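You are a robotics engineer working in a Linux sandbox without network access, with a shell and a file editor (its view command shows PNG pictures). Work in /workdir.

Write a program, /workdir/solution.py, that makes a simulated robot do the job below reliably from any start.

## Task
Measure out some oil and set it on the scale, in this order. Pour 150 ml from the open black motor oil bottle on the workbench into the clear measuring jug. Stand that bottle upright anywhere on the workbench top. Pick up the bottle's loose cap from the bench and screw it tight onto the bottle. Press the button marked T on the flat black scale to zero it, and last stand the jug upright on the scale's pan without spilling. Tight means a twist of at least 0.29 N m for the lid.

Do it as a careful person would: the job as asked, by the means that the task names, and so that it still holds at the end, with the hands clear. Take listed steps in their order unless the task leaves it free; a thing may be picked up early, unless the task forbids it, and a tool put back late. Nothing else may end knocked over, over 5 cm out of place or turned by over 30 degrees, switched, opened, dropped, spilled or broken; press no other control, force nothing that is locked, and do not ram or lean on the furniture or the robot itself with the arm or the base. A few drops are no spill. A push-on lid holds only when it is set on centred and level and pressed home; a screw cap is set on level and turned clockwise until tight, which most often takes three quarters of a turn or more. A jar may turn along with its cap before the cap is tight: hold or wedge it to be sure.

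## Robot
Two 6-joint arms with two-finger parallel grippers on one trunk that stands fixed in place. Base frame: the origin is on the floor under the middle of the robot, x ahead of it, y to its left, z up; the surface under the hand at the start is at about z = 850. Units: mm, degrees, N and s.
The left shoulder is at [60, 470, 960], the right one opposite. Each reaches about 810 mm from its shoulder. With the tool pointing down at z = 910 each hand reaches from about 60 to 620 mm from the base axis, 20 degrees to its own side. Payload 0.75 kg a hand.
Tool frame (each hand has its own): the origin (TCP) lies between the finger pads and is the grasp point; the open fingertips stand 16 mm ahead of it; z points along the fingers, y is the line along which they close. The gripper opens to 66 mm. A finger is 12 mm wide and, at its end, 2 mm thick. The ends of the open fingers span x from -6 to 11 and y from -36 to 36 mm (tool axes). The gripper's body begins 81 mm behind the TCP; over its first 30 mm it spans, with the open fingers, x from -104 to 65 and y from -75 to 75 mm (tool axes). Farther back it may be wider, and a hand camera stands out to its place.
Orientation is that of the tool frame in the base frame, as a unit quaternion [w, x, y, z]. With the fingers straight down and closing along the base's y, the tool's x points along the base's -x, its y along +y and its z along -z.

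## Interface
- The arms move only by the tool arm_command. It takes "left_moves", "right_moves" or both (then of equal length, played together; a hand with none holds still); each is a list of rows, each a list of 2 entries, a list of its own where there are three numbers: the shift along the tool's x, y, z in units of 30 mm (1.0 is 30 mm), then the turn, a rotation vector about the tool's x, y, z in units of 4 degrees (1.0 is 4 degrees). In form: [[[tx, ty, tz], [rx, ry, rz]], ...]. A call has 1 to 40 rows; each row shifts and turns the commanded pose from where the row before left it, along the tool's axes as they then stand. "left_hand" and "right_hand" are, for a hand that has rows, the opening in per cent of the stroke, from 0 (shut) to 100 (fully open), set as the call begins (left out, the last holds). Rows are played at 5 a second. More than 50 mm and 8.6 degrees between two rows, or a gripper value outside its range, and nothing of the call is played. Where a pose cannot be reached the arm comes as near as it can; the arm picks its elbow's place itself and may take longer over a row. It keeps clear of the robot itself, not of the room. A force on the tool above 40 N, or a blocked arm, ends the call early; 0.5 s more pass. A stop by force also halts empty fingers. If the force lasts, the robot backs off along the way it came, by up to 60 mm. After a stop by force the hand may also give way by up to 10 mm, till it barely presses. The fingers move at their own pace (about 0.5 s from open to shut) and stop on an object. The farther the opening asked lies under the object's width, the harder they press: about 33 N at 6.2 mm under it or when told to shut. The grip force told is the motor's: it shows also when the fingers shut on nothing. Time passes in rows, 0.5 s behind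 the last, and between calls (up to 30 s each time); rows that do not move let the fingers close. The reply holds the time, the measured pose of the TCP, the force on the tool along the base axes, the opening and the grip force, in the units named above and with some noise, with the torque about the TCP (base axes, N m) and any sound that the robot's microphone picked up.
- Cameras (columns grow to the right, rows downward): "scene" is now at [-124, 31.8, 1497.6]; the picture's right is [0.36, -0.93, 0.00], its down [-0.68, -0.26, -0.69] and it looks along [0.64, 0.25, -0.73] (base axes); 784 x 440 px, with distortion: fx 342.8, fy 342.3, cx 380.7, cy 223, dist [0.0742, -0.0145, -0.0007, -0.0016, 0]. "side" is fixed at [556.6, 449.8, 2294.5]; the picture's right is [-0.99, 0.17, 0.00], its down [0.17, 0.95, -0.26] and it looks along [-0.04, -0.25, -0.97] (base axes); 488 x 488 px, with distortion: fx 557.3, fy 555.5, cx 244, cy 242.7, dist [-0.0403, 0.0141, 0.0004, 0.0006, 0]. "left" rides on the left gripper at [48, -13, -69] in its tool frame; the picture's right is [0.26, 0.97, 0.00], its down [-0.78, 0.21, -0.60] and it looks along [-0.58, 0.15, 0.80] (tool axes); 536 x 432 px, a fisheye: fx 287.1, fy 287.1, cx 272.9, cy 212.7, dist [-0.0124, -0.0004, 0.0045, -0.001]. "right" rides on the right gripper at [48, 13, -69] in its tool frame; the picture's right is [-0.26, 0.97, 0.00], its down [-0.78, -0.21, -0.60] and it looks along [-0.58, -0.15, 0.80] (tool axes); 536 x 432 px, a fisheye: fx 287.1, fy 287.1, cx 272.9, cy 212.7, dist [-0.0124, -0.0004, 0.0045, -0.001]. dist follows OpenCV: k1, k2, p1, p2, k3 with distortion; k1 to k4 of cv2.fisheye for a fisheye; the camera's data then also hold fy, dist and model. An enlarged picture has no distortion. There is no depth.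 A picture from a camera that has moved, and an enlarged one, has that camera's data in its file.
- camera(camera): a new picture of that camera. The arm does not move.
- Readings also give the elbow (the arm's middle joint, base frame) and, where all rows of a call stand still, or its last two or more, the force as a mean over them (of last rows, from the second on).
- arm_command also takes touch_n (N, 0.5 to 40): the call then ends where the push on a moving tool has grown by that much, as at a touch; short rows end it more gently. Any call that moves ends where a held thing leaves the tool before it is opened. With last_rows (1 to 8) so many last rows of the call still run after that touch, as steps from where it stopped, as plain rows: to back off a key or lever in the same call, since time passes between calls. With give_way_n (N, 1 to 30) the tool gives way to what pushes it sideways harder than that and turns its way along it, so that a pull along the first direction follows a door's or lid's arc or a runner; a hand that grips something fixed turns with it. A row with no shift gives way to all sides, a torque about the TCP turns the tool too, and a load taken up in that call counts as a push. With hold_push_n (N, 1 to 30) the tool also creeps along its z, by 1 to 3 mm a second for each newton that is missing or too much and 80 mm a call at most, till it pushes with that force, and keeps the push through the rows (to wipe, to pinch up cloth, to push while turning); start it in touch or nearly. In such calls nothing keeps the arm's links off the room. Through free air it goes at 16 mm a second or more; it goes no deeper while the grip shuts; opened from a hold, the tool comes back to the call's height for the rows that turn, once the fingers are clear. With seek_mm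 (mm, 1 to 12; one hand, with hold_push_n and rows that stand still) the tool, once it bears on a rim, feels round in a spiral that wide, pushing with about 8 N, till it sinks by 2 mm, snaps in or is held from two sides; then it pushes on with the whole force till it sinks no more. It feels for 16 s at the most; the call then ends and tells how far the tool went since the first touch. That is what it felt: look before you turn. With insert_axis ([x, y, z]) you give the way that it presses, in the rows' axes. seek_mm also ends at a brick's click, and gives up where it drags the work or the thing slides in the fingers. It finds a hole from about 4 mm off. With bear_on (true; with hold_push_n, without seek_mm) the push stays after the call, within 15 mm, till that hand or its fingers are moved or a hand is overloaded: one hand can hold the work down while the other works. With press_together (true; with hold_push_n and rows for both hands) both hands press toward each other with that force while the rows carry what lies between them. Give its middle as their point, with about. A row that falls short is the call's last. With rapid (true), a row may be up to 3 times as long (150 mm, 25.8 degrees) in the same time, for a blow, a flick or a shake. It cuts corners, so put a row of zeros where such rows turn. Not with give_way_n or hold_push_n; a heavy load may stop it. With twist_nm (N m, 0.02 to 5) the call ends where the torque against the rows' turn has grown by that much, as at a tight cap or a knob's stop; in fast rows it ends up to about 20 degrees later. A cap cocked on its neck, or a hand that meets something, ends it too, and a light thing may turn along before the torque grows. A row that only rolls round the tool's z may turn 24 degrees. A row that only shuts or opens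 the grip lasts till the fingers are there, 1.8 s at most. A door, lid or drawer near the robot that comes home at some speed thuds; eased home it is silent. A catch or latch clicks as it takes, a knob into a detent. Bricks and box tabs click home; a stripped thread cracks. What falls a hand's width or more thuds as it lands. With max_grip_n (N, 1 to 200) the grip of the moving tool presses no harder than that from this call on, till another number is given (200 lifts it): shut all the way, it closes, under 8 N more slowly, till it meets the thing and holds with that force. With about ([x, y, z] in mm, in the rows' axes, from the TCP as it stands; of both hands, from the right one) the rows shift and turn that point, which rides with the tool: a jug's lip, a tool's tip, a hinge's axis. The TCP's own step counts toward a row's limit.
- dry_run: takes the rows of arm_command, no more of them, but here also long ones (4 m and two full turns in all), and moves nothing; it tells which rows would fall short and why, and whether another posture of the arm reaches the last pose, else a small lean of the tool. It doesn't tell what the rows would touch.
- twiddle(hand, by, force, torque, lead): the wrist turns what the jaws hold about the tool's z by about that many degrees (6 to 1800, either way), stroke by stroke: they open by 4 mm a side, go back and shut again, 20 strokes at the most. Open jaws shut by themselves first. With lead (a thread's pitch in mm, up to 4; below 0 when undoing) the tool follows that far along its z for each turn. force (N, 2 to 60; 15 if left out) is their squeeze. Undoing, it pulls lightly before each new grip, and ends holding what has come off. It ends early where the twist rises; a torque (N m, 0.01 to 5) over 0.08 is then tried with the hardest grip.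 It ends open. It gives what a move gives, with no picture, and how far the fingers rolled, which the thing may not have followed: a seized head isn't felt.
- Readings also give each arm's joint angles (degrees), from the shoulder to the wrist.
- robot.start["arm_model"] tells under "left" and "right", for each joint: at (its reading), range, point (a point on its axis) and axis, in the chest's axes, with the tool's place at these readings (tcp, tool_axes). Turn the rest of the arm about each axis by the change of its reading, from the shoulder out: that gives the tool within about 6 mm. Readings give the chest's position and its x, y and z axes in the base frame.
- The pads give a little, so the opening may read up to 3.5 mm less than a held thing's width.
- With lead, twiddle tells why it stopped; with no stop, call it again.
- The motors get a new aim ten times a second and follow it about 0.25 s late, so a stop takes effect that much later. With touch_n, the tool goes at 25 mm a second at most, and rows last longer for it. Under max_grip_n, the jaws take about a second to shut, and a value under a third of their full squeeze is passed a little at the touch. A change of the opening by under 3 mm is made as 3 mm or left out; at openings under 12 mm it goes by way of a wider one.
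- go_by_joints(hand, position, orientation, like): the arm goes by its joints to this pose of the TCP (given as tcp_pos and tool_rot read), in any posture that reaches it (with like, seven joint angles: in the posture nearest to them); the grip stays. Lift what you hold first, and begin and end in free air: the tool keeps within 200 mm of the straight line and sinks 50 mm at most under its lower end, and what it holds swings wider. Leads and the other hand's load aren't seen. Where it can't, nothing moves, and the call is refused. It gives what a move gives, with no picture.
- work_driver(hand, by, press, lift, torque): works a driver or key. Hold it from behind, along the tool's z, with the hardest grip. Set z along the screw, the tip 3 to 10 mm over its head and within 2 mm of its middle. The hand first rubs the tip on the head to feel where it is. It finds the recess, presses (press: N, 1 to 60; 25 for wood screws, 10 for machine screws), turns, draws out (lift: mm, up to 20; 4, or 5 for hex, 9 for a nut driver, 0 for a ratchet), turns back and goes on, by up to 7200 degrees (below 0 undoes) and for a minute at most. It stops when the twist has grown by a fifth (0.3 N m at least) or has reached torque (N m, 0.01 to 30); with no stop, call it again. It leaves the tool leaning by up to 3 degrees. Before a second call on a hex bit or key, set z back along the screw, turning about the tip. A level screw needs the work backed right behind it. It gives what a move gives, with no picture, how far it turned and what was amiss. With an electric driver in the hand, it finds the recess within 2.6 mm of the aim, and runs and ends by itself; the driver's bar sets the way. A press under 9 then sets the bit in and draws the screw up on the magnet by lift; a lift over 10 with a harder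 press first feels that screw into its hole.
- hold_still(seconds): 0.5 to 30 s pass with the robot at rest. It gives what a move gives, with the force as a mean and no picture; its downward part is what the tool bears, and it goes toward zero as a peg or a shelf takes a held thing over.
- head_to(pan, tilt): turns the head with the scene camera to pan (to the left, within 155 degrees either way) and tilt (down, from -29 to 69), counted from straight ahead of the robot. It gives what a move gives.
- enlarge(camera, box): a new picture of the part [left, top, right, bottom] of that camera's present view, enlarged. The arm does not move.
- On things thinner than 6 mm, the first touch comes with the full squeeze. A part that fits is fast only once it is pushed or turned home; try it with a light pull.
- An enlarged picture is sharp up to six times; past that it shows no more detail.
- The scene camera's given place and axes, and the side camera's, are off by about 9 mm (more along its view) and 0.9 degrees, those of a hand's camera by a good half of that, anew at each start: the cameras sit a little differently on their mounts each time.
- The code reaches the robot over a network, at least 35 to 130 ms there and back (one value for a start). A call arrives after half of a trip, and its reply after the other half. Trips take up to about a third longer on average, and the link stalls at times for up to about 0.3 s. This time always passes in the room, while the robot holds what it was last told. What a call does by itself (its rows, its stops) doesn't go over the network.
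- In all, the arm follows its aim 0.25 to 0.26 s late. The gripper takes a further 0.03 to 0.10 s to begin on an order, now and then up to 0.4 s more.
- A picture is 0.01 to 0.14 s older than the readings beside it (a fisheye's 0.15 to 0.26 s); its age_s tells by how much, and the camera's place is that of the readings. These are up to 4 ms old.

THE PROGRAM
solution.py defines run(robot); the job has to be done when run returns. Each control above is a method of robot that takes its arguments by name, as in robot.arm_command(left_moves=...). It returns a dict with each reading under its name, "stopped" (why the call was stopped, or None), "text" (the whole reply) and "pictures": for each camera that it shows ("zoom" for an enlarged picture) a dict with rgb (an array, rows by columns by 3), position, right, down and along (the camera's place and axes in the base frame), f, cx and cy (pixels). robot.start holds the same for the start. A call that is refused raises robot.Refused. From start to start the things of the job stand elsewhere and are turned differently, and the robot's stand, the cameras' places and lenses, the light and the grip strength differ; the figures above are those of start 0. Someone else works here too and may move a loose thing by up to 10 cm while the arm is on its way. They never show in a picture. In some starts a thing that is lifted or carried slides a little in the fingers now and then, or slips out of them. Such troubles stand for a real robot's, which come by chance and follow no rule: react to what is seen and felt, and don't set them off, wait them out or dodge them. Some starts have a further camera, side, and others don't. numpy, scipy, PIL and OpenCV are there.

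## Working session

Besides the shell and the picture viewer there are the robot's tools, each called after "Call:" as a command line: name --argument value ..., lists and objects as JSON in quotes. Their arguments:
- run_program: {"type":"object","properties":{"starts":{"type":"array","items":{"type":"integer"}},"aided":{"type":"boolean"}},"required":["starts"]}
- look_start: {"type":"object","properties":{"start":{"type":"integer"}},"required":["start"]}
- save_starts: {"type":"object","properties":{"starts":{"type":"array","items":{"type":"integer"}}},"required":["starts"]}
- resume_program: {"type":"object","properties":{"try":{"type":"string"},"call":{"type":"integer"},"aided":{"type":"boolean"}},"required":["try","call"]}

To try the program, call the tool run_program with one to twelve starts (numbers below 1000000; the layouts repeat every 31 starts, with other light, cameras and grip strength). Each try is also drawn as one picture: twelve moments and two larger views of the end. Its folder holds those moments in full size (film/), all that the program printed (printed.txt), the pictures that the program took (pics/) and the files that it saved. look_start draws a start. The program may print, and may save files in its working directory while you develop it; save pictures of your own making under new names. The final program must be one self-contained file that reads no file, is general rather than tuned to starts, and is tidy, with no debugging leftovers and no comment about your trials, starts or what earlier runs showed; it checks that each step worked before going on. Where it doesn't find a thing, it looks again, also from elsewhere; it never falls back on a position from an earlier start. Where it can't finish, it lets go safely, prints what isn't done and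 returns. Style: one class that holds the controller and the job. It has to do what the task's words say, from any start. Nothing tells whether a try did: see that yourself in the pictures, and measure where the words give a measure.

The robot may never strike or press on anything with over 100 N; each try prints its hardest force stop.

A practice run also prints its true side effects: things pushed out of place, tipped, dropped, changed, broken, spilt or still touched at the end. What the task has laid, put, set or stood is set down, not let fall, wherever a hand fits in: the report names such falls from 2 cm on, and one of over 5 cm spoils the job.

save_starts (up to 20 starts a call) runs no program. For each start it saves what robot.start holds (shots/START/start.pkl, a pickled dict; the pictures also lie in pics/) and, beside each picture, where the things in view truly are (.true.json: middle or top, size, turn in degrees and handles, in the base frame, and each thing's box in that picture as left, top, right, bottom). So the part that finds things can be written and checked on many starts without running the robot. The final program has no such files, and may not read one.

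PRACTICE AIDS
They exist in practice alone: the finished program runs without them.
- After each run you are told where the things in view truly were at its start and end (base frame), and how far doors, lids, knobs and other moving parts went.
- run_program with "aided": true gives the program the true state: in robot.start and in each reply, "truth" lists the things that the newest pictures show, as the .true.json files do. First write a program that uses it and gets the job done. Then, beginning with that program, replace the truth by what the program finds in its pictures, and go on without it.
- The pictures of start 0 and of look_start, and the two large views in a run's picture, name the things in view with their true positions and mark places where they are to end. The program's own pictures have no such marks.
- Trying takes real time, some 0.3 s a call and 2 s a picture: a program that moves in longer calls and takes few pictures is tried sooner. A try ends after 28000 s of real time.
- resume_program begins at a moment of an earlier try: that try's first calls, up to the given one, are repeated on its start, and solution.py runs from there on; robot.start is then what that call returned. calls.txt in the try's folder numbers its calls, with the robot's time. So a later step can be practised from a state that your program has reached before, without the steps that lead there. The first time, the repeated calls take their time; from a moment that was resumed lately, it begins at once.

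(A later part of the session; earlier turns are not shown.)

```bash
cd /workdir && cat src/50_control.py src/55_world.py
```

```text
class OilJob:
    """The robot's controller and the job."""

    def __init__(self, robot):
        self.robot = robot
        self.state = dict(robot.start)
        self.arms = {hand: arm_of(robot.start, hand) for hand in HANDS}
        self.errors = {hand: np.zeros(17) for hand in HANDS}
        self.loads = {hand: np.zeros(6) for hand in HANDS}
        self.head_error = np.zeros(6)
        self.matched = []
        self.overview = self.tiles = self.grid = self.chart = self.chart_error = None
        self.strip, self.fixtures, self.things = None, [], {}
        self.held = {}
        self.empty_jug, self.oil_ml, self.poured = None, 0.0, False

    # ------------------------------------------------------------ readings and moves

    def call(self, name, **arguments):
        reply = getattr(self.robot, name)(**arguments)
        self.state.update(reply)
        return reply

    def joints(self, hand):
        return np.array(self.state[hand + "_joint angles"], float)[JOINTS]

    def read_pose(self, hand):
        w, x, y, z = self.state[hand + "_tool_rot"]
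        return (np.array(self.state[hand + "_tcp_pos"], float),
                Rotation.from_quat([x, y, z, w]).as_matrix())

    def pose(self, hand):
        """Where the tool truly is."""
        return corrected(self.arms[hand], self.joints(hand), self.errors[hand],
                         self.read_pose(hand))

    def torques(self, hand):
        return joint_torques(self.arms[hand], self.joints(hand),
                             self.state[hand + "_contact_force"], self.state[hand + "_moment"])

    def aim(self, hand, pose, like):
        """The joint readings at which the tool truly has this pose, or nearly so at full stretch."""
        arm, errors = self.arms[hand], self.errors[hand]
        place, axes = relative(arm_foot(arm, errors), pose)
        reach = place - axes[:, 2] * arm["tool"] - arm["shoulder"]
        beyond = np.clip(np.linalg.norm(reach) + 8 - arm["upper"] - arm["fore"], 0, 25)
        joints = arm_joints(arm, (place - beyond * unit(reach), axes), like)
        if joints is None:
            raise RuntimeError(f"a pose is out of the {hand} arm's reach")
        return joints - errors[:6]

    def joint_path(self, hand, poses, speed, spin):
        """Joint readings, a row apart, from here through true poses at mm and degrees a second."""
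        here = self.pose(hand)
        path = [self.aim(hand, here, self.joints(hand))]
        for pose in poses:
            distance, angle = gap(here, pose)
            count = int(max(1, np.ceil(5 * distance / speed), np.ceil(5 * angle / spin)))
            for i in range(1, count + 1):
                path.append(self.aim(hand, blend(here, pose, i / count), path[-1]))
            here = pose

    def rows_for(self, hand, commands):
        """The rows that lead from the first of these commanded joint angles through the others."""
        rows, poses = [], [arm_chain(self.arms[hand], joints)[2:] for joints in commands]
        for before, after in zip(poses, poses[1:]):
            distance, angle = gap(before, after)
            stops = [blend(before, after, share)
                     for share in np.linspace(0, 1, int(max(distance / 48, angle / 8.3)) + 2)]
            rows += [[(shift / 30).tolist(), (turn_vector(axes) / 4).tolist()]
                     for shift, axes in map(relative, stops, stops[1:])]
        return rows

    def note_sliding(self, hand, travel):
        """Learn what the joints bear apart from friction, from those that have just slid."""
        friction = joint_friction(self.arms[hand], self.joints(hand))
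        self.loads[hand] = np.where(np.abs(travel) > 0.8, self.torques(hand)
                                    + np.sign(travel) * friction, self.loads[hand])

    def play(self, hand, rows, **options):
        """Play rows; returns why they were stopped, or None."""
        for first in range(0, len(rows), 40):
            reply = self.call("arm_command", **{hand + "_moves": rows[first:first + 40]}, **options)
            empty = hand in self.held and reply[hand + "_opening"] < GRIPS[self.held[hand][0]][1][0]
            if empty or "left the tool" in (reply["stopped"] or ""):
                raise RuntimeError(f"the {self.held.pop(hand, ['load'])[0]} slipped from the hand")
            if reply["stopped"]:
                return reply["stopped"]
        return None

    def move(self, hand, *poses, speed=120.0, spin=30.0, push=0.0):
        """Move through true poses, leading each joint by its friction and by a downward push."""
        arm, path = self.arms[hand], self.joint_path(hand, poses, speed, spin)
        torque, travel = self.torques(hand), np.zeros(6)
        friction = joint_friction(arm, path[0])
        load = np.clip(self.loads[hand], torque - friction, torque + friction)
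        commands = [path[0] - GIVE * torque]
        for joints, step in zip(path[1:], np.diff(path, axis=0)):
            friction = joint_friction(arm, joints)
            torque = np.clip(torque - 20 * friction * step, load - friction, load + friction)
            travel = np.where(travel * step > 0, travel + step, step)
            commands.append(joints - GIVE * torque)
        commands -= np.outer(np.linspace(0, push, len(path)),
                             GIVE * joint_torques(arm, path[-1], UP, 0 * UP))
        stopped = self.play(hand, self.rows_for(hand, commands))
        self.note_sliding(hand, travel * (np.abs(self.joints(hand) - path[-1]) < 0.6))
        return stopped

    def roll(self, hand, angle, step, **options):
        """Turn the wrist's last joint alone, by up to this many degrees a row."""
        count = int(np.ceil(abs(angle) / step))
        return self.play(hand, [[[0.0, 0.0, 0.0], [0.0, 0.0, angle / count / 4]]
                                for _ in range(count)], **options)

    def relax(self, hand):
        """Stop pressing on what the hand touches, and stay there."""
        self.play(hand, self.rows_for(hand, self.joints(hand) - GIVE * np.linspace(
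            self.torques(hand), self.loads[hand], 4)))

    def settle(self, hand, pose, within):
        """Take up what the joints' friction has left of a move."""
        for _ in range(5):
            distance, angle = gap(self.pose(hand), pose)
            if (distance < within and angle < 0.5 * within) or self.move(hand, pose, speed=40.0):
                return

    def go(self, hand, *poses, within=2.5, **pace):
        """Move through free air and come to rest at the last pose."""
        stopped = self.move(hand, *poses, **pace)
        if stopped:
            raise RuntimeError(f"the {hand} arm was stopped on its way: {stopped}")
        self.settle(hand, poses[-1], within)

    def set_joints(self, hand, joints, splits=3):
        """Go to these joint readings, by way of higher postures between if that is refused."""
        arm, before = self.arms[hand], self.joints(hand)
        position, axes = arm_chain(arm, joints)[2:]
        x, y, z, w = Rotation.from_matrix(axes).as_quat().tolist()
        try:
            reply = self.call("go_by_joints", hand=hand, position=position.tolist(),
                              orientation=[w, x, y, z], like=np.insert(joints, 2, 0.0).tolist())
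        except self.robot.Refused:
            if not splits:
                raise
            halfway = (before + joints) / 2
            halfway[1] = min(before[1], joints[1])
            while arm_chain(arm, halfway)[2][2] < SAFE_Z + 25 and halfway[1] > -45:
                halfway[1] -= 2
            for stop in (halfway, joints):
                self.set_joints(hand, stop, splits - 1)
            return
        if reply["stopped"]:
            raise RuntimeError(f"the {hand} arm was stopped on its way: {reply['stopped']}")
        self.note_sliding(hand, self.joints(hand) - before)

    def swing(self, hand, pose):
        """Go to a pose by the joints, high over the bench, into the unflipped wrist posture."""
        self.set_joints(hand, self.aim(hand, pose, None))

    def grip(self, hand, opening, rows=4, **options):
        """Set the opening in mm; returns the opening that the fingers got to."""
        self.play(hand, [STILL] * rows, **{hand + "_hand": min(100.0, opening / 0.66)}, **options)
        return self.state[hand + "_opening"]

    def polar_pose(self, hand, outward, radius, z, heading=0.0, lean=0.0, roll=0.0):
        """A pose given from the shoulder; angles count toward the arm's own side."""
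        shoulder = self.arms[hand]["shoulder"]
        side = np.sign(shoulder[1])
        return (at_height(shoulder + level(side * outward) * radius, z),
                tool_axes(side * (outward + heading), lean, side * roll))

    def park(self, hand):
        self.swing(hand, self.polar_pose(hand, 35, 260, BENCH_Z + 350))

    # ------------------------------------------------------------ pictures

    def look(self):
        """A new overview from the head camera."""
        self.overview = camera_of(self.call("camera", camera="scene")["pictures"]["scene"])
        return shifted(self.overview, self.head_error)

    def enlarge_raw(self, pixel, half):
        rows, columns = self.overview["rgb"].shape[:2]
        wide = half * columns / rows
        u, v = np.clip(pixel[0], wide, columns - wide), np.clip(pixel[1], half, rows - half)
        box = [int(round(x)) for x in (u - wide, v - half, u + wide, v + half)]
        return camera_of(self.call("enlarge", camera="scene", box=box)["pictures"]["zoom"])

    def enlarge(self, points, margin=10):
        """An enlarged picture from the head camera that holds these points."""
        uv = project(shifted(self.overview, self.head_error), np.reshape(points, (-1, 3)))
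        low, high = uv.min(0), uv.max(0)
        rows, columns = self.overview["rgb"].shape[:2]
        half = max((high - low) * [rows / columns, 1]) / 2 + margin
        half = np.clip(half, rows / 12, rows / 2)
        return shifted(self.enlarge_raw((low + high) / 2, half), self.head_error)

    def hand_picture(self, hand):
        self.call("hold_still", seconds=0.5)
        return camera_of(self.call("camera", camera=hand)["pictures"][hand])

    def hand_view(self, hand, raw):
        return hand_camera(self.arms[hand], self.joints(hand), self.errors[hand], raw)

    # ------------------------------------------------------------ calibration

    def chart_bench(self):
        """Photograph the blue strip of the bench and keep the pattern of its paint."""
        coarse = level_grid((150, 800), (-700, 800), BENCH_Z, 5.0)
        image, seen = drape([self.look()], coarse)
        blue = blueness(blur(image, 1.0))
        paint = (blue > 0.4 * np.percentile(blue[seen], 90)) & seen
        paint = cv2.morphologyEx(paint.astype(np.uint8), cv2.MORPH_OPEN, disc(13))
        if paint.sum() < 2000:
            raise RuntimeError("the workbench is not in view")
        middle = np.median(coarse[paint > 0][:, 0])
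        self.tiles = [self.enlarge_raw(project(self.overview, [middle, y, BENCH_Z]), 66)
                      for y in (330, 100, -130, -360, -590, 560)]
        self.grid = level_grid((middle - 220, middle + 220), (-720, 720), BENCH_Z)
        self.draw_chart()

    def draw_chart(self):
        tiles = [shifted(tile, self.head_error) for tile in self.tiles]
        self.chart = paint_pattern(*drape(tiles, self.grid))[0]
        self.chart_error = self.head_error.copy()

    def match_picture(self, hand, raw):
        """Match a hand picture to the bench's chart and keep the matches for the calibration."""
        cam = self.hand_view(hand, raw)
        near = np.abs(self.grid[0, :, 1] - cam["p"][1]) < 520
        found = register(cam, self.grid[:, near], np.ascontiguousarray(self.chart[:, near]))
        if found is None:
            return False
        sights, targets = found
        head = shifted(self.overview, self.chart_error)
        self.matched.append({"hand": hand, "joints": self.joints(hand), "cam": raw,
                             "sights": sights, "head": unit(targets - head["p"]) @ head["R"],
                             "weights": match_weights(cam, sights, targets)})
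        return True

    def match_misfit(self, match, head_error, errors):
        head = shifted(self.overview, head_error)
        cam = hand_camera(self.arms[match["hand"]], match["joints"], errors, match["cam"])
        targets = meet_level(head["p"], match["head"] @ head["R"].T, BENCH_Z)
        return match["weights"] @ bench_misfit(cam, match["sights"], targets)

    def solve_calibration(self):
        """Fit the head camera's, the joints' and the mounts' errors to all matches."""
        arm_spread = [0.8, 0.8, 0.8, 2.5, 2, 2.5, 4, 4, 3, 0.3, 0.3, 5, 5, 6, 0.4, 0.4, 0.4]
        spread = np.r_[9, 9, 9, 0.7, 0.7, 0.7, arm_spread, arm_spread]
        place = {"left": np.s_[6:23], "right": np.s_[23:40]}

        def parts(x):
            return [self.match_misfit(m, x[:6], x[place[m["hand"]]]) for m in self.matched]

        x = np.r_[self.head_error, self.errors["left"], self.errors["right"]]
        while self.matched:
            x = least_squares(lambda x: np.concatenate(parts(x) + [x / spread]), x,
                              x_scale=spread, max_nfev=12).x
            badness = [np.sqrt(np.mean(part ** 2)) for part in parts(x)]
            if max(badness) < 2.0:
                break
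            del self.matched[int(np.argmax(badness))]
        self.head_error = x[:6]
        self.errors = {hand: x[place[hand]] for hand in HANDS}

    def calibrate(self):
        """Let both hand cameras see the bench from several postures, high above the things."""
        self.call("head_to", pan=6.0, tilt=47.0)
        for hand in HANDS:
            self.park(hand)
        self.chart_bench()
        postures = [(-35, 350, 0, 0, 0), (-35, 370, 0, 0, 85), (-30, 400, 0, 0, -85),
                    (-50, 470, -10, 25, 0), (-25, 330, -55, 35, 0), (-35, 520, 0, 80, 150),
                    (-5, 400, 0, 10, 140), (-45, 430, 35, 35, -120), (-15, 450, -35, 70, -140)]
        for hand in HANDS:
            for outward, radius, heading, lean, roll in postures:
                z = BENCH_Z + 290 + 0.7 * lean
                self.swing(hand, self.polar_pose(hand, outward, radius, z, heading, lean, roll))
                self.match_picture(hand, self.hand_picture(hand))
            self.park(hand)
        self.solve_calibration()
        for hand in HANDS:
            if sum(match["hand"] == hand for match in self.matched) < 4:
                raise RuntimeError(f"the {hand} hand camera could not be matched to the bench")
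        self.draw_chart()

    # ------------------------------------------------------------ the things on the bench

    def survey_bench(self):
        """Find the front and back of the blue strip, the clutter behind it and the vice."""
        cam = self.look()
        grid = level_grid((100, 850), (-450, 900), BENCH_Z, 3.0)
        image, seen = drape([cam], grid)
        blue = blueness(blur(image, 1.0))
        share = ((blue > 0.4 * np.percentile(blue[seen], 90)) & seen).mean(1)
        sums = np.r_[0, np.cumsum(share)]
        rows = np.arange(10, len(share) - 100)
        filled = (sums[rows + 100] - sums[rows]) / 100
        sudden = (sums[rows + 10] - 2 * sums[rows] + sums[rows - 10]) / 10
        back = float(grid[rows[np.argmax(filled + 0.3 * sudden)], 0, 0])
        self.strip = (back - 265, back)
        self.fixtures = [(standing([back, 0]), (15, 900, 2000, 0, 75, 0)),
                         (standing([back, 0]), (150, 900, 2000, 0, 450, 0))]
        red = (redness(image)[..., 0] > 0.2) & seen & (grid[..., 0] < back)
        red = cv2.morphologyEx(red.astype(np.uint8), cv2.MORPH_OPEN, disc(3))
        count, labels, stats, _ = cv2.connectedComponentsWithStats(red)
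        for label in range(1, count):
            if stats[label, cv2.CC_STAT_AREA] > 1000:
                spots = grid[labels == label]
                edge = spots[:, 1].min()
                far = spots[spots[:, 1] < edge + 25, 0].max()
                self.fixtures += [(standing([far, edge + 200]), (-170, 5, 200, 0, 22, 0)),
                                  (standing([far, edge + 200]), (-330, 5, 175, 0, 95, 0))]

    def zoom_on(self, name, pose, margin=10):
        """An enlarged picture of a thing, with the points of the arms and the bottle before it."""
        cam = self.enlarge(placed(pose, thing_points(name)), margin)
        parts = [self.swept(hand, [self.joints(hand) + self.errors[hand][:6]],
                            hand_points(self.state[hand + "_opening"])) for hand in HANDS]
        bottle = self.bottle_pose()
        if name != "bottle" and bottle is not None and np.ptp(
                [bottle[0][:2], pose[0][:2]], axis=0).max() > 20:
            parts.append(placed(bottle, thing_points("bottle")))
        blockers = np.concatenate(parts)
        return dict(cam, blockers=blockers[in_view(cam, project(cam, blockers), -20)])

    def bottle_pose(self):
        for hand, (name, _) in self.held.items():
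            if name == "bottle":
                return self.held_pose(hand)
        return self.things.get("bottle")

    def find_with_head(self, name):
        x_range = (self.strip[0] - 10, self.strip[1] + 40)
        guesses = search(self.look(), THINGS[name], x_range, (-600, 700), 5.0, 4)
        return [locate(name, self.zoom_on(name, guess), guess) for guess in guesses]

    def find_with_hand(self, name, hand, outward):
        self.swing(hand, self.polar_pose(hand, outward, 400, BENCH_Z + 290))
        cam = self.hand_view(hand, self.hand_picture(hand))
        self.park(hand)
        x_range, y = (self.strip[0] - 10, self.strip[1] + 40), cam["p"][1]
        guesses = search(cam, THINGS[name], x_range, (y - 250, y + 250), 4.0, 4)
        return [locate(name, cam, guess) for guess in guesses]

    def look_again(self, name):
        """Refit a thing from the head; None if it is not seen where it was."""
        known = self.things[name]
        pose, fit = refit(name, self.zoom_on(name, known), known)
        return pose if fit >= 0.9 and gap(pose, known)[0] < 9 else None

    def find(self, name):
        """Find a thing: where it last was, else from the head, and failing that from the hands."""
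        pose = self.look_again(name) if name in self.things else None
        looks = [lambda: self.find_with_head(name)] * 2
        looks += [lambda h=hand, o=outward: self.find_with_hand(name, h, o)
                  for hand in HANDS if hand not in self.held for outward in (-50, -20, 10)]
        while pose is None:
            if not looks:
                raise RuntimeError(f"the {name} was not found")
            best, fit = max(looks.pop(0)(), key=lambda entry: entry[1], default=(None, 0.0))
            pose = best if fit >= 1 else None
        self.things[name] = pose
        return pose

    def refresh(self, *names):
        """Bring the places of standing things up to date, as far as the head can see them."""
        for name in names:
            pose = self.look_again(name)
            if pose is None:
                pose, fit = max(self.find_with_head(name), key=lambda entry: entry[1])
                if fit < 1:
                    continue
            self.things[name] = pose

    def look_down_at(self, name, hand):
        """Make sure of a thing that a hand is over, and refit it from that hand if it can."""
        from_head = self.look_again(name)
        known = from_head or self.things[name]
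        pose, fit = refit(name, self.hand_view(hand, self.hand_picture(hand)), known)
        if fit < (0.8 if from_head else 1.0) or gap(pose, known)[0] > 7:
            pose = from_head
        if pose is None:
            raise RuntimeError(f"the {name} is no longer where it was")
        self.things[name] = pose
        return pose

    def room(self, points, ignore=()):
        """The least distance from these points to the bench, its fixtures and the things."""
        blocks = self.fixtures + [(pose, solid) for name, pose in self.things.items()
                                  if name not in ignore for solid in SOLIDS[name]]
        gaps = [solid_distance(pose, solid, points).min() for pose, solid in blocks]
        return min(gaps + ([] if "bench" in ignore else [points[:, 2].min() - BENCH_Z]))
```

```bash
cd /workdir && cat src/57_plan.py src/60_handling.py
```

```text
    # ------------------------------------------------------------ thinking moves through

    @contextlib.contextmanager
    def supposing(self, **places):
        """Think for a while as if things stood in other places."""
        present, self.things = self.things, {**self.things, **places}
        try:
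            yield
        finally:
            self.things = present

    def follow(self, hand, poses, joints):
        """The joint angles along straight moves through poses, or None where they break off."""
        arm, path = self.arms[hand], [joints]
        here = arm_chain(arm, joints)[2:]
        for pose in poses:
            distance, angle = gap(here, pose)
            count = int(max(distance / 25, angle / 8)) + 1
            for i in range(1, count + 1):
                joints = arm_joints(arm, blend(here, pose, i / count), path[-1])
                if joints is None or np.abs(joints - path[-1]).max() > 45:
                    return None
                path.append(joints)
            here = pose

    def ease(self, hand, path):
        """How well joint angles keep from their ends and from a straight wrist; 1 is enough."""
        if path is None:
            return -9.0
        low, high = self.arms[hand]["range"].T
        return float(min((path - low).min() / 10, (high - path).min() / 10,
                         (np.abs(path[:, 4]).min() - 8) / 10, (160 - path[:, 2].max()) / 10,
                         (path[:, 2].min() - 15) / 15))

    def swept(self, hand, path, tool_points):
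        """Points of the forearm and of what rides on the tool, along joint angles."""
        parts = []
        for joints in path:
            elbow, wrist, *tool = arm_chain(self.arms[hand], joints)
            side = unit(np.cross(wrist - elbow, UP))
            under = unit(np.cross(wrist - elbow, side))
            parts += [placed(tool, tool_points)]
            parts += [np.linspace(elbow, wrist, 16) + 38 * v for v in (side, -side, under, -under)]
        return np.concatenate(parts)

    def rate(self, hand, path, tool_points, ignore=()):
        """Rate a path by its joints and its distance from things; 1 is enough."""
        ease = self.ease(hand, path)
        if ease < 0.5:
            return ease
        return min(ease, self.room(self.swept(hand, path, tool_points), ignore) / 15)

    def rate_sight(self, path):
        """Rate how well the pouring arm keeps out of the head's view of the oil; 1 is enough."""
        eye = self.overview["p"]
        oil = meet_level(eye, self.things["jug"][0] + 15 * UP - eye, BENCH_Z)
        hidden = meet_level(eye, self.swept("left", path, HAND_WITH_BOTTLE) - eye, BENCH_Z)
        return (np.linalg.norm(hidden - oil, axis=1).min() - 55) / 15

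    def pour_ways(self):
        """The ways to tip the bottle over the jug, rated and with the best first."""
        rated = []
        for lift in (0, 55, 125):
            for heading in (-40, -25, -55, -10, -70):
                way = self.things["jug"][0], heading, lift
                poses = [compose(pour_pose(way, tilt), SIDE_GRASP) for tilt in (0, 30, 55, 80, 110)]
                joints = arm_joints(self.arms["left"], poses[0])
                if joints is not None and joints[4] < 0:
                    path = self.follow("left", poses, joints)
                    rating = self.rate("left", path, HAND_WITH_BOTTLE, ["bottle"])
                    if rating > 0:
                        rated.append((min(rating, self.rate_sight(path[len(path) // 2:])), way))
        return sorted(rated, key=lambda entry: -min(entry[0], 1.0))

    def choose_way(self, ways, joints):
        """The best of the ways for a bottle that is held at these joint angles, with its rating."""
        best = -9.0, None
        for rating, way in ways:
            if min(rating, 1.0) > max(best[0], 0.3):
                start = compose(pour_pose(way, 0), SIDE_GRASP)
                place, axes = arm_chain(self.arms["left"], joints)[2:]
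                path = self.follow("left", [(at_height(place, start[0][2]), axes), start], joints)
                rating = min(rating, self.rate("left", path, HAND_WITH_BOTTLE, ["bottle"]))
                if rating > best[0] and path is not None and path[-1, 4] < 0:
                    best = rating, way
        return best

    def rate_side_grasp(self, bottle, ways):
        """Rate taking a bottle that stands like this from the side and pouring from it."""
        grasp = compose(bottle, SIDE_GRASP)
        joints = arm_joints(self.arms["left"], raised(grasp, 170))
        if joints is None or abs(joints[3]) > 50 or joints[4] > 0:
            return -9.0
        down = self.follow("left", [grasp, raised(grasp, 40)], joints)
        rating = self.rate("left", down, OPEN_HAND, ["bottle"])
        return rating if rating < 0.5 else min(rating, self.choose_way(ways, down[-1])[0])

    def rate_place(self, bottle):
        """Rate a place for the bottle by the room that it leaves and by the reach to its mouth."""
        points = placed(bottle, thing_points("bottle"))
        reach = np.linalg.norm((bottle[0] - self.arms["left"]["shoulder"])[:2])
        rating = min(self.room(points, ["bottle", "bench"]) / 25, (490 - reach) / 20,
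                     (points[:, 0].min() - self.strip[0]) / 10)
        if "cap" not in self.things:
            return rating
        return min(rating, np.linalg.norm((points - self.things["cap"][0])[:, :2], axis=1).min() / 70)

    def rate_hold(self, bottle):
        """Rate a place for capping, where the right hand has to hold the bottle from the side."""
        rating = self.rate_place(bottle)
        grasp = compose(bottle, HOLD_GRASP)
        joints = arm_joints(self.arms["right"], raised(grasp, 135))
        if joints is None or rating < 0.5:
            return min(rating, 0.0)
        path = self.follow("right", [grasp], joints)
        return min(rating, self.rate("right", path, OPEN_HAND, ["bottle"]))

    def bottle_places(self):
        """Poses of the bottle that point at the left shoulder, rated and with the best first."""
        shoulder = self.arms["left"]["shoulder"]
        poses = [standing(shoulder + level(angle) * reach, angle + askew)
                 for askew in (0, -12, 12) for reach in (440, 420, 460, 400)
                 for angle in range(-70, 25, 3)]
        return sorted([(min(self.rate_place(pose), 1.5), pose) for pose in poses],
                      key=lambda entry: -round(entry[0], 1))

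    def place_for_pouring(self, ways):
        """A pose from which the bottle can be poured and in which its cap can be set on."""
        for pose in either_way(self.things["bottle"]):
            if min(self.rate_place(pose), self.rate_side_grasp(pose, ways)) >= 0.8:
                return pose
        best = 0.4, None
        for rating, pose in self.bottle_places():
            if min(rating, 0.95) > best[0]:
                best = max(best, (min(rating, self.rate_side_grasp(pose, ways)), pose),
                           key=lambda entry: entry[0])
        return best[1]

    def place_clear_of(self, name):
        """A pose of the bottle in which its cap can be set on, well away from another thing."""
        poses = [pose for pose in [self.things["bottle"]] if self.rate_place(pose) >= 0.4]
        poses += [pose for rating, pose in self.bottle_places() if rating >= 0.7]
        return max(poses, key=lambda pose: min(gap(pose, self.things[name])[0], 220), default=None)

    def place_for_tightening(self):
        """A pose of the bottle that both hands reach and that leaves the jug its way to the pan."""
        left, right = (self.arms[hand]["shoulder"] for hand in HANDS)
        spots = [left + level(angle) * reach for reach in (440, 455, 468, 415, 390, 365)
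                 for angle in range(-66, -24, 2)]
        poses = [standing(spot, bearing(spot - right) + askew)
                 for askew in (0, 15, -15, 30, -30, 45) for spot in spots]
        rated = [(self.rate_hold(pose) + 0.7, pose) for pose in either_way(self.things["bottle"])]
        rated += [(min(self.rate_hold(pose), 1.3), pose) for pose in poses]
        for rating, pose in sorted(rated, key=lambda entry: -round(entry[0], 1))[:6]:
            with self.supposing(bottle=pose):
                if self.rate_hold(pose) >= 0.65 and self.jug_choice([self.pan()]) is not None:
                    return pose
        return None

    def pan(self):
        return placed(self.things["scale"], PAN)

    def radial(self, hand, pose):
        """The heading from a shoulder to a standing thing, in that thing's axes."""
        return bearing(pose[0] - self.arms[hand]["shoulder"]) - heading_of(pose)

    def way_down(self, hand, pose, ignore=(), tool_points=OPEN_HAND):
        """The best way down to a pose from above all things: rating, top pose and end joints."""
        arm, best = self.arms[hand], (-9.0, None, None)
        inward = unit(at_height(arm["shoulder"] - pose[0], 0))
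        for back in (0, 40, 80, 120, 170):
            top = at_height(pose[0] + back * inward, max(SAFE_Z, pose[0][2])), pose[1]
            joints = arm_joints(arm, top)
            path = None if joints is None else self.follow(hand, [pose], joints)
            rating = self.rate(hand, path, tool_points, ignore)
            if rating > best[0] + 0.1:
                best = rating, top, path[-1]
            if rating >= 1.2:
                break
        return best

    def rate_grasp(self, name, hand, grasp, stops):
        """Rate coming down on a thing, taking it through these poses and leaving it at the last."""
        poses = [compose(pose, grasp) for pose in
                 (raised(stops[0], HOVER), *stops, raised(stops[-1], HOVER))]
        joints = arm_joints(self.arms[hand], poses[0])
        path = None if joints is None else self.follow(hand, poses[1:], joints)
        rating = self.rate(hand, path, OPEN_HAND, [name, "bench", "scale"])
        if rating < 0.6:
            return rating
        return min(rating, (path[:, 2].min() - 15) / 25, self.way_down(hand, poses[0], [name])[0])

    def choose_grasp(self, name, options):
        """The first good one, or else the best, of options made of a hand, a grasp and a goal."""
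        @functools.cache
        def route(x, y, z, heading):
            goal = standing([x, y], heading, z)
            return [goal] if name == "cap" else [start, *self.carry_path(name, goal), goal]

        start, best = self.things[name], (0.6, None)
        for hand, grasp, goal in options:
            rating = self.rate_grasp(name, hand, grasp, [start])
            if goal is not None and rating > best[0]:
                stops = route(*goal[0], heading_of(goal))
                rating = min(rating, self.rate_grasp(name, hand, grasp, stops))
            best = max(best, (rating, (hand, grasp, goal)), key=lambda entry: entry[0])
            if best[0] >= 1.2:
                break
        return best[1]

    def carry_path(self, name, goal):
        """Poses that take a standing thing to a goal as low as the things between them allow."""
        start, best = self.things[name], (-np.inf, None)
        across = np.cross(UP, unit(goal[0] - start[0] + 1e-6))
        for lift, aside in itertools.product((LIFT, 46, 80, 125, 170), (0, 50, -50, 100, -100)):
            middle = blend(start, goal, 0.5)
            top = max(start[0][2], goal[0][2]) + lift
            poses = [(at_height(place, top), axes) for place, axes in
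                     (start, (middle[0] + aside * across, middle[1]), goal)]
            stops = [blend(a, b, share) for a, b in zip(poses, poses[1:])
                     for share in np.linspace(0, 1, 8)]
            rooms = [self.room(placed(pose, thing_points(name)), [name, "bench"]) for pose in stops]
            spare = min(rooms) - min(18.0, rooms[0] - 2, rooms[-1] - 2)
            best = max(best, (spare, poses), key=lambda entry: entry[0])
            if spare >= 0:
                break
        return best[1]

    def free_spots(self, name, radius):
        """Places on the blue strip with this much room round them, the nearest to a thing first."""
        spots = level_grid((self.strip[0] + 35, self.strip[1] - 40), (-560, 650), BENCH_Z, 30.0)
        spots = [spot for spot in spots.reshape(-1, 3)
                 if self.room(spot + UP * np.c_[[15, 80, 140]], [name, "bench"]) > radius]
        return sorted(spots, key=lambda spot: np.linalg.norm(spot - self.things[name][0]))

    # ------------------------------------------------------------ taking and setting down

    def come_down(self, hand, pose, ignore=()):
        """Swing over a pose, high above the things, and go down to it."""
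        rating, top, _ = self.way_down(hand, pose, ignore)
        if rating < 0.3:
            raise RuntimeError(f"the {hand} hand has no free way down")
        self.swing(hand, top)
        self.go(hand, pose, within=3.0)

    def rise(self, hand):
        """Go straight up as far as the arm can, and on to a height above all things."""
        pose, joints = self.pose(hand), self.joints(hand)
        least = min(0.6, self.ease(hand, joints[None]) - 0.1)
        for clear in np.arange(SAFE_Z - pose[0][2], 10, -15):
            if self.ease(hand, self.follow(hand, [raised(pose, clear)], joints)) > least:
                self.move(hand, raised(pose, min(clear, 25)), speed=40.0)
                self.move(hand, raised(pose, clear), speed=80.0)
                break
        top = self.way_down(hand, self.pose(hand))[1]
        if top is not None and self.pose(hand)[0][2] < SAFE_Z - 15:
            self.move(hand, top)

    def descend(self, hand, goal, heights):
        """Come down on a pose in corrected stretches; the soft arm stays back where it is met."""
        def short_of(stop):
            off = self.pose(hand)[0] - stop[0]
            return max(np.linalg.norm(off[:2]), off[2], -off[2] / 2.5)

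        for height in heights:
            stop = raised(goal, height)
            self.move(hand, stop, speed=40.0)
            if (1.5 if height == 0 else 3.0) < short_of(stop) < 9:
                self.move(hand, stop, speed=40.0)
            if short_of(stop) > 6:
                raise RuntimeError(f"something is in the {hand} hand's way")

    def shut_on(self, name, hand, widths=None):
        """Shut the fingers on a thing, and check that they stop at its width."""
        least, most = widths or GRIPS[name][1]
        if not least < self.grip(hand, 0, 6) < most:
            raise RuntimeError(f"the fingers did not close on the {name} as they should")

    def take(self, name, hand, grasp):
        """Grip a standing thing from above, after a look at it from close by."""
        self.grip(hand, GRIPS[name][0], 1)
        self.come_down(hand, raised(compose(self.things[name], grasp), HOVER), [name])
        at = compose(self.look_down_at(name, hand), grasp)
        self.go(hand, raised(at, 35), speed=50.0, within=1.5)
        self.descend(hand, at, (23, 11, 0))
        self.shut_on(name, hand)
        self.held[hand] = name, relative(self.pose(hand), self.things[name])

    def held_pose(self, hand):
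        return compose(self.pose(hand), self.held[hand][1])

    def holding_at(self, hand, pose):
        """The tool's pose that gives the held thing this pose."""
        return compose(pose, inverse(self.held[hand][1]))

    def check_held(self, hand):
        """See from the head how the held thing has slid or swivelled; returns how far it slid."""
        (name, lie), tool = self.held[hand], self.pose(hand)
        cam = self.zoom_on(name, self.held_pose(hand), 14)
        edges = THINGS[name]["edges"] @ lie[1].T
        edges[:, 0] += lie[0]
        down = unit(-UP @ tool[1] * [1, 0, 1])
        guesses = [nudged(tool, np.r_[drop * down, 0, swivel, 0])
                   for swivel in (0, 7, -7, 15, -15, 26, -26) for drop in range(0, 41, 8)]
        for count in (6, len(guesses)):
            pose, fit = fit_outline(cam, dict(THINGS[name], edges=edges), guesses[:count],
                                    [4, 1.5, 4, 1.5, 3, 1.5])
            if fit > 1.45:
                break
        if fit < 0.95:
            return 0.0
        self.held[hand] = name, relative(tool, compose(pose, lie))
        return gap(tool, pose)[0]

    def lift(self, hand):
        """Lift the thing just gripped clear of where it stands; returns how far it slid."""
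        name, slid = self.held[hand][0], 0.0
        for _ in range(3):
            self.go(hand, self.holding_at(hand, raised(self.things[name], LIFT)), speed=40.0,
                    within=4.0)
            slid += self.check_held(hand)
            if self.held_pose(hand)[0][2] > self.things[name][0][2] + LIFT - 10:
                return slid
        raise RuntimeError(f"the {name} did not come up with the hand")

    def pick_up(self, name, hand, take):
        """Take a thing and lift it; if it slides in the fingers, stand it again for a new grip."""
        for tries_left in (2, 1, 0):
            take()
            if name == "cap" or self.lift(hand) < 11 or not tries_left:
                return
            self.set_down(hand, self.things[name])
            self.rise(hand)

    def set_down(self, hand, goal):
        """Lower the held thing, which hangs just over its goal, till it stands, and let go."""
        name = self.held[hand][0]
        for _ in range(3):
            if name != "cap":
                self.check_held(hand)
            self.go(hand, self.holding_at(hand, raised(goal, 8)), speed=25.0)
            for depth in (4, 8, 12):
                self.move(hand, self.holding_at(hand, raised(goal, -depth)), speed=12.0)
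                height = self.held_pose(hand)[0][2] - goal[0][2]
                if height > 3.5 - depth:
                    break
            if height < 6:
                break
        else:
            raise RuntimeError(f"the {name} could not be set down")
        self.things[name] = standing(self.held_pose(hand)[0], heading_of(goal), goal[0][2])
        self.let_go(hand)

    def let_go(self, hand):
        self.relax(hand)
        self.grip(hand, 30 if self.state[hand + "_opening"] < 10 else 66)
        self.held.pop(hand, None)

    def carry(self, hand, goal):
        """Take the held thing upright to just over its goal: the cap over the top, others low."""
        name = self.held[hand][0]
        if name == "cap":
            self.rise(hand)
            self.come_down(hand, self.holding_at(hand, raised(goal, 20)), [name])
        else:
            self.go(hand, *[self.holding_at(hand, pose) for pose in self.carry_path(name, goal)],
                    speed=70.0, spin=20.0, within=6.0)

    def put_back(self, hand):
        """Stand the held thing where it was taken from, or near there if that place is taken."""
        name = self.held[hand][0]
        self.refresh(*[other for other in self.things if other != name])
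        home = self.things[name]
        if self.room(placed(home, thing_points(name)), [name, "bench"]) < 3:
            home = standing(next(iter(self.free_spots(name, 75)), home[0]), heading_of(home))
        if name == "cap":
            self.carry(hand, home)
        else:
            self.check_held(hand)
            height = max(self.held_pose(hand)[0][2] - home[0][2], LIFT)
            self.go(hand, *[self.holding_at(hand, raised(home, z)) for z in (height, LIFT)],
                    speed=70.0, spin=20.0, within=6.0)
        self.set_down(hand, home)

    def shift(self, name, choice):
        """Take a standing thing to another place with the chosen hand and grasp."""
        if choice is None:
            raise RuntimeError(f"the {name} is out of reach")
        hand, grasp, goal = choice
        self.pick_up(name, hand, lambda: self.take(name, hand, grasp))
        self.carry(hand, goal)
        self.set_down(hand, goal)
        self.rise(hand)
        self.park(hand)
        self.find(name)

    def bottle_options(self, goal):
        """Hands, grips on the neck and goals for standing the bottle either way round at a goal."""
        bottle = self.things["bottle"]
        goals = sorted(either_way(goal), key=lambda end: gap(bottle, end)[1])
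        return [(hand, grasp, end) for hand in HANDS
                for grasp in neck_grasps(self.radial(hand, bottle)) for end in goals]

    def jug_choice(self, places):
        """A hand, a pinch and a goal for taking the jug to one of these places, or None."""
        jug, options = self.things["jug"], []
        for place, more, hand in itertools.product(places, (0, 40, -40), HANDS):
            swing = self.radial(hand, (place, jug[1])) - self.radial(hand, jug)
            goal = standing(place, heading_of(jug) + swing + more, place[2])
            if self.room(placed(goal, thing_points("jug")), ["jug", "bench", "scale"]) > 15:
                options += [(hand, grasp, goal) for grasp in rim_grasps(self.radial(hand, jug))]
        return self.choose_grasp("jug", sorted(options, key=lambda entry: -round(tilt_of(entry[1]))))

    def cap_choice(self):
        """How the left hand can take the cap from straight above, or None."""
        grasps = cap_grasps(self.radial("left", self.things["cap"]))
        return self.choose_grasp("cap", itertools.product(["left"], grasps, [None]))

    def cap_options(self):
        """Hands, grips and goals that take the cap to where it can be had from straight above."""
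        def handy(goal):
            with self.supposing(cap=goal):
                return self.cap_choice() is not None

        goals = filter(handy, map(standing, self.free_spots("cap", 60)))
        for goal in itertools.islice(goals, 12):
            for hand in HANDS:
                for grasp in cap_grasps(self.radial(hand, self.things["cap"]), (30, 45, 0)):
                    yield hand, grasp, goal

    def put_jug_at(self, places):
        """Shift the jug to one of these places, after moving the bottle if it hems the jug in."""
        choice = self.jug_choice(places)
        if choice is None and gap(self.things["bottle"], self.things["jug"])[0] < 200:
            self.put_bottle_at(self.place_clear_of("jug"))
            choice = self.jug_choice(places)
        self.shift("jug", choice)

    def put_jug_beside_scale(self, side):
        """Stand the jug to the scale's left (1) or right (-1), at the back, unless it is there."""
        place = at_height([self.strip[1] - 90, self.things["scale"][0][1] + side * 170], BENCH_Z)
        if np.linalg.norm(self.things["jug"][0] - place) > 30:
            self.put_jug_at([place, place + [-18, side * 12, 0]])

    def put_bottle_at(self, place):
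        """Shift the bottle to a place unless it is there, and count its ends as they are there."""
        if place is None:
            raise RuntimeError("there is no free place to work with the bottle")
        if gap(self.things["bottle"], place)[0] > 0:
            self.shift("bottle", self.choose_grasp("bottle", self.bottle_options(place)))
        self.things["bottle"] = min(either_way(self.things["bottle"]),
                                    key=lambda pose: gap(pose, place)[1])
```

```bash
cd /workdir && cat src/70_pour.py src/75_cap.py src/80_scale.py src/90_job.py
```

```text
    # ------------------------------------------------------------ pouring

    def take_bottle(self):
        """Come down over the bottle with level fingers and grip its flat sides."""
        bottle = self.things["bottle"]
        self.grip("left", 66, 1)
        self.swing("left", (bottle[0] + UP * 295, tool_axes(heading_of(bottle), 10)))
        grasp = compose(self.look_down_at("bottle", "left"), SIDE_GRASP)
        self.swing("left", raised(grasp, 185))
        self.go("left", raised(grasp, 140), speed=60.0)
        if self.look_again("bottle") is None:
            raise RuntimeError("the bottle is no longer where it was")
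        self.descend("left", grasp, (110, 90, 70, 50, 25, 0))
        self.shut_on("bottle", "left", FLAT_SIDES)
        self.held["left"] = "bottle", relative(self.pose("left"), self.things["bottle"])

    def tip_bottle(self, way, *tilts):
        self.go("left", *[self.holding_at("left", pour_pose(way, tilt)) for tilt in tilts],
                speed=60.0, spin=12.0, within=4.0)

    def roll_bottle(self, angle):
        """Tip the bottle on or back by the wrist's last joint alone."""
        if self.roll("left", angle, 6.5):
            raise RuntimeError("the bottle met something over the jug")

    def read_jug(self):
        """Bring the ml of oil in the jug up to date from a new picture."""
        jug = self.things["jug"]
        cam = self.zoom_on("jug", jug, 6)
        pose, fit = fit_outline(cam, THINGS["jug"], [jug], [3, 3, 0, 0, 0, 0], (3, 1.2))
        if fit < 0.8 or gap(pose, jug)[0] > 4:
            raise RuntimeError("the jug is no longer under the bottle")
        tints = jug_tints(cam, jug[0])
        self.empty_jug = self.empty_jug or tints
        self.oil_ml = oil_volume(tints, self.empty_jug)

    def let_flow(self, way):
        """Tip on in steps that keep the flow gentle, till the jug is about to have enough."""
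        begun, rate, aimed = self.oil_ml, 0.0, 0.0
        while (missing := OIL_ML - TRAILING_ML - self.oil_ml) > rate:
            tilt = tilt_of(self.held_pose("left"))
            before, then = self.oil_ml, self.state["time_s"]
            if tilt > 118:
                raise RuntimeError("the bottle holds too little oil")
            wanted = np.clip(missing / 5, 3.0, 13.0)
            step = 0.4 * (np.sqrt(wanted) - np.sqrt(rate)) + 0.02 * rate
            if (before < begun + 3 and wanted > 6) or tilt > aimed + 12:
                self.move("left", self.holding_at("left", pour_pose(way, tilt + step)))
                aimed = tilt
            else:
                self.roll_bottle(step)
            self.read_jug()
            gain = (self.oil_ml - before) / (self.state["time_s"] - then)
            rate = max(0.4 * rate + 0.6 * gain, 0.0)

    def measure_out(self, way):
        """Pour, read the jug at rest, and top it up if it is short."""
        if self.oil_ml < 3:
            self.empty_jug = None
        self.read_jug()
        self.tip_bottle(way, 66)
        back = 0.0
        while self.oil_ml < OIL_ML - TRAILING_ML - 1:
            self.roll_bottle(back)
            try:
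                self.let_flow(way)
            finally:
                self.roll_bottle(-12.0 * ("left" in self.held))
            self.call("hold_still", seconds=3.0)
            self.read_jug()
            back = 8.0

    def pour_oil(self):
        if self.poured:
            return
        for name in THINGS:
            self.find(name)
        self.put_bottle_at(self.place_for_pouring(self.pour_ways()))
        self.pick_up("bottle", "left", self.take_bottle)
        self.refresh("jug")
        way = self.choose_way(self.pour_ways(), self.joints("left"))[1]
        if way is None:
            raise RuntimeError("the bottle cannot be brought over the jug")
        start, here = self.holding_at("left", pour_pose(way, 0)), self.pose("left")
        self.go("left", (at_height(here[0], start[0][2]), here[1]), start, speed=70.0, spin=20.0,
                within=5.0)
        self.check_held("left")
        if self.look_again("jug") is None:
            raise RuntimeError("the jug is no longer where it was")
        self.tip_bottle(way, 30, 55)
        try:
            self.check_held("left")
            self.measure_out(way)
            self.poured = True
            print(f"Poured about {self.oil_ml:.0f} ml.")
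        finally:
            if "left" in self.held:
                self.tip_bottle(way, 55)
                self.check_held("left")
                self.tip_bottle(way, 30, 0)

    def stand_bottle(self):
        if "left" in self.held:
            self.put_back("left")
        self.rise("left")
        self.park("left")
        self.find("bottle")

    # ------------------------------------------------------------ capping

    def cap_on_neck(self):
        """The cap's height over the bottle's foot, if the head sees it on the neck, else None."""
        guess = raised(standing(self.things["bottle"][0]), CAP_TIGHT_Z + 1)
        pose, fit = fit_outline(self.zoom_on("cap", guess), THINGS["cap"],
                                [raised(guess, z) for z in (0, 8, 16)], [1, 1, 8, 0, 0, 0])
        return pose[0][2] - BENCH_Z if fit > 0.9 else None

    def ready_cap(self):
        """Move the jug, the bottle or the cap till the cap can be gripped from straight above."""
        for name in THINGS:
            self.find(name)
        with self.supposing(bottle=self.place_clear_of("cap") or self.things["bottle"]):
            blocked = self.cap_choice() is None
        if blocked and gap(self.things["jug"], self.things["cap"])[0] < 200:
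            self.put_jug_beside_scale(1)
        if self.cap_choice() is None or self.rate_place(self.things["bottle"]) < 0.4:
            self.put_bottle_at(self.place_clear_of("cap"))
        if self.cap_choice() is None:
            self.shift("cap", self.choose_grasp("cap", self.cap_options()))
        choice = self.cap_choice()
        if choice is None:
            raise RuntimeError("the cap cannot be gripped from above")
        return choice[1]

    def over_neck(self, height):
        """The tool at this height over the bottle, with its wrist wound up for a long turn."""
        place = self.things["bottle"][0]
        heading = bearing(place - self.arms["left"]["shoulder"])
        return place + UP * height, tool_axes(heading, 0, -160)

    def bottle_by(self, part, height, cam):
        """The bottle's pose, from where a hand's camera sees its mouth or its cap."""
        place, axes = self.things["bottle"]
        guesses = [standing(place + off, 0, BENCH_Z + height)
                   for off in (0, *4 * level(np.arange(0, 360, 60)))]
        pose, fit = fit_outline(cam, part, guesses, [5, 5, 2, 0, 0, 0], (4, 2, 1.2, 1.0))
        if fit < 0.75:
            raise RuntimeError("the bottle is no longer where it was")
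        return at_height(pose[0], BENCH_Z), axes

    def seat_cap(self):
        """Set the held cap level on the neck, dabbing round the place seen till it goes over."""
        def tool_at(height, off=0.0):
            place, axes = self.over_neck(height)
            return place + off - axes @ self.held["left"][1][0], axes

        def cap_height():
            return self.held_pose("left")[0][2] - BENCH_Z

        self.rise("left")
        self.come_down("left", compose(self.over_neck(270), standing([-23, 0], 0, 0)), ["bottle"])
        cam = self.hand_view("left", self.hand_picture("left"))
        guesses = [raised(self.held_pose("left"), -drop) for drop in (0, 6, 12)]
        cap, fit = fit_outline(cam, THINGS["cap"], guesses, [3, 3, 3, 2, 2, 0])
        if fit < 0.7:
            raise RuntimeError("the cap is not seen in the hand")
        self.held["left"] = "cap", relative(self.pose("left"), cap)
        self.things["bottle"] = self.bottle_by(MOUTH, 0, cam)
        self.go("left", tool_at(MOUTH_Z + 14), speed=30.0, within=2.0)
        for dab in range(30):
            off = 0.4 * np.sqrt(dab) * level(137.5 * dab)
            self.go("left", tool_at(MOUTH_Z + 6, off), speed=30.0, within=2.5)
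            self.move("left", tool_at(MOUTH_Z - 8, off), speed=15.0)
            if cap_height() < MOUTH_Z - 3.5:
                break
        else:
            raise RuntimeError("the cap did not go over the neck")
        self.move("left", tool_at(CAP_TIGHT_Z + 2), speed=15.0)
        self.move("left", tool_at(CAP_TIGHT_Z), speed=2.0, push=8.0)
        if abs(cap_height() - CAP_TIGHT_Z - 2) > 6:
            raise RuntimeError("the cap does not rest on the neck's thread")

    def start_cap(self):
        """Pick up the cap and turn it half a turn onto the neck, so that its thread bears."""
        self.find("bottle")
        if self.cap_on_neck() is None:
            self.take("cap", "left", self.ready_cap())
            self.seat_cap()
            del self.held["left"]
            self.roll("left", 180, 5.0, twist_nm=0.2)
            self.clear_hand("left")
            self.find("bottle")
            if self.cap_on_neck() is None:
                raise RuntimeError("the cap is not seen on the neck")
        self.things.pop("cap", None)

    def ready_bottle(self):
        """Stand the bottle where both hands get at it, with the jug out of the way."""
        for name in list(self.things):
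            self.find(name)
        place = self.place_for_tightening()
        for side in (1, -1):
            if place is None:
                self.put_jug_beside_scale(side)
                place = self.place_for_tightening()
        self.put_bottle_at(place)

    def hold_bottle(self):
        """Hold the standing bottle by its flat sides, so that it cannot turn with the cap."""
        self.grip("right", 66, 1)
        self.come_down("right", compose(self.things["bottle"], HOLD_LOOK), ["bottle"])
        cam = self.hand_view("right", self.hand_picture("right"))
        grasp = compose(self.bottle_by(THINGS["cap"], CAP_TIGHT_Z, cam), HOLD_GRASP)
        self.go("right", raised(grasp, 120), speed=50.0, within=2.0)
        self.descend("right", grasp, (90, 68, 45, 22, 0))
        self.shut_on("bottle", "right", FLAT_SIDES)
        self.relax("right")

    def grip_cap_on_neck(self):
        self.grip("left", 66, 1)
        self.come_down("left", self.over_neck(270), ["bottle"])
        cam = self.hand_view("left", self.hand_picture("left"))
        self.things["bottle"] = self.bottle_by(THINGS["cap"], CAP_TIGHT_Z, cam)
        self.descend("left", self.over_neck(CAP_TIGHT_Z + 16), (30, 15, 0))
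        self.shut_on("cap", "left")
        self.relax("left")

    def wrist_room(self):
        """How many degrees the left wrist can still turn the cap on."""
        return self.joints("left")[5] - self.arms["left"]["range"][5, 0] - 4

    def turn_cap(self):
        """Turn the cap on as far as the wrist goes, slowly once it bears; tells if it is tight."""
        while self.wrist_room() > 10:
            self.roll("left", self.wrist_room() - 3, 5.0, twist_nm=0.15)
            twists = []
            while self.wrist_room() > 2.5 and (len(twists) < 3 or twists[-1] > 0.1):
                self.call("hold_still", seconds=1.0)
                twists.append(self.state["left_moment"][2])
                if twists[-1] > TWIST_NM or (len(twists) > 7 and min(twists[-5:]) > TWIST_NM - 0.1):
                    return True
                self.roll("left", 2.5, 2.5)
        return False

    def tighten_cap(self):
        """Hold the bottle and turn its cap tight, with a new grip if the wrist is at its end."""
        self.start_cap()
        self.ready_bottle()
        self.hold_bottle()
        self.grip_cap_on_neck()
        room = self.wrist_room()
        tight = self.turn_cap()
        if not tight:
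            self.let_go("left")
            self.roll("left", self.wrist_room() - room, 20.0)
            self.shut_on("cap", "left")
            tight = self.turn_cap()
        for hand in HANDS:
            self.clear_hand(hand)
        self.find("bottle")
        if not tight or (self.cap_on_neck() or np.inf) > CAP_TIGHT_Z + 3.5:
            raise RuntimeError("the cap is not tight on the neck")

    # ------------------------------------------------------------ the scale

    def zero_scale(self):
        """Press the T button with the tips of the shut fingers."""
        scale = self.find("scale")
        self.refresh("jug")
        options = [(hand, (BUTTON - axes @ FINGERTIP, axes), None) for hand in HANDS[::-1]
                   for lean in (0, 20, 35) for aside in (0, -30, 30, -60, 60, -90, 90)
                   for axes in [tool_axes(self.radial(hand, scale) + aside, lean)]]
        choice = self.choose_grasp("scale", options)
        if choice is None:
            raise RuntimeError("the scale's button is out of reach")
        hand, press, _ = choice
        self.grip(hand, 0, 1)
        self.come_down(hand, raised(compose(scale, press), HOVER), ["scale"])
        press = compose(self.look_down_at("scale", hand), press)
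        self.go(hand, raised(press, 25), speed=40.0, within=1.5)
        self.go(hand, raised(press, 9), speed=25.0, within=1.5)
        for depth in (5, 6, 7, 8):
            self.move(hand, raised(press, -depth), speed=12.0)
            if "click" in self.state["text"]:
                break
        else:
            raise RuntimeError("the scale's button did not click")
        self.rise(hand)
        self.park(hand)

    def jug_on_pan(self):
        guess = standing(self.pan(), 0, BENCH_Z + PAN_Z)
        pose, fit = locate("jug", self.zoom_on("jug", guess, 20), guess, 25.0)
        return fit > 1 and gap(pose, guess)[0] < 22

    def weigh_jug(self):
        """Pinch the jug's wall and stand the jug in the middle of the pan."""
        self.find("scale")
        if not self.jug_on_pan():
            self.find("jug")
            if self.jug_choice([self.pan()]) is None:
                self.put_jug_beside_scale(1)
            self.put_jug_at([self.pan()])
            if not self.jug_on_pan():
                raise RuntimeError("the jug is not seen on the pan")

    # ------------------------------------------------------------ the job

    def prepare(self):
        self.calibrate()
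        self.survey_bench()

    def clear_hand(self, hand):
        """Set down what a hand holds, and take the hand out of the work."""
        if hand in self.held:
            try:
                self.put_back(hand)
            except (RuntimeError, self.robot.Refused):
                if hand in self.held:
                    drop = self.held_pose(hand)[0][2] - BENCH_Z + 3
                    self.move(hand, raised(self.pose(hand), -drop), speed=25.0)
        self.let_go(hand)
        self.rise(hand)
        self.park(hand)

    def attempt(self, step, tries=5):
        """Do a step; after a mishap clear the hands, look again and begin the step anew."""
        for _ in range(tries):
            try:
                step()
                return True
            except (RuntimeError, self.robot.Refused) as mishap:
                print(f"Mishap: {mishap}.")
            for hand in HANDS:
                try:
                    self.clear_hand(hand)
                except (RuntimeError, self.robot.Refused) as mishap:
                    print(f"Mishap: {mishap}.")
        return False

    def work(self):
        steps = [(self.prepare, "find the bench"), (self.pour_oil, "pour the oil"),
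                 (self.stand_bottle, "stand the bottle"), (self.tighten_cap, "screw the cap on"),
                 (self.zero_scale, "zero the scale"), (self.weigh_jug, "stand the jug on the scale")]
        for number, (step, _) in enumerate(steps):
            if not self.attempt(step):
                print("Not done: " + ", ".join(words for _, words in steps[number:]) + ".")
                return
        print("The job is done.")


def run(robot):
    OilJob(robot).work()
```

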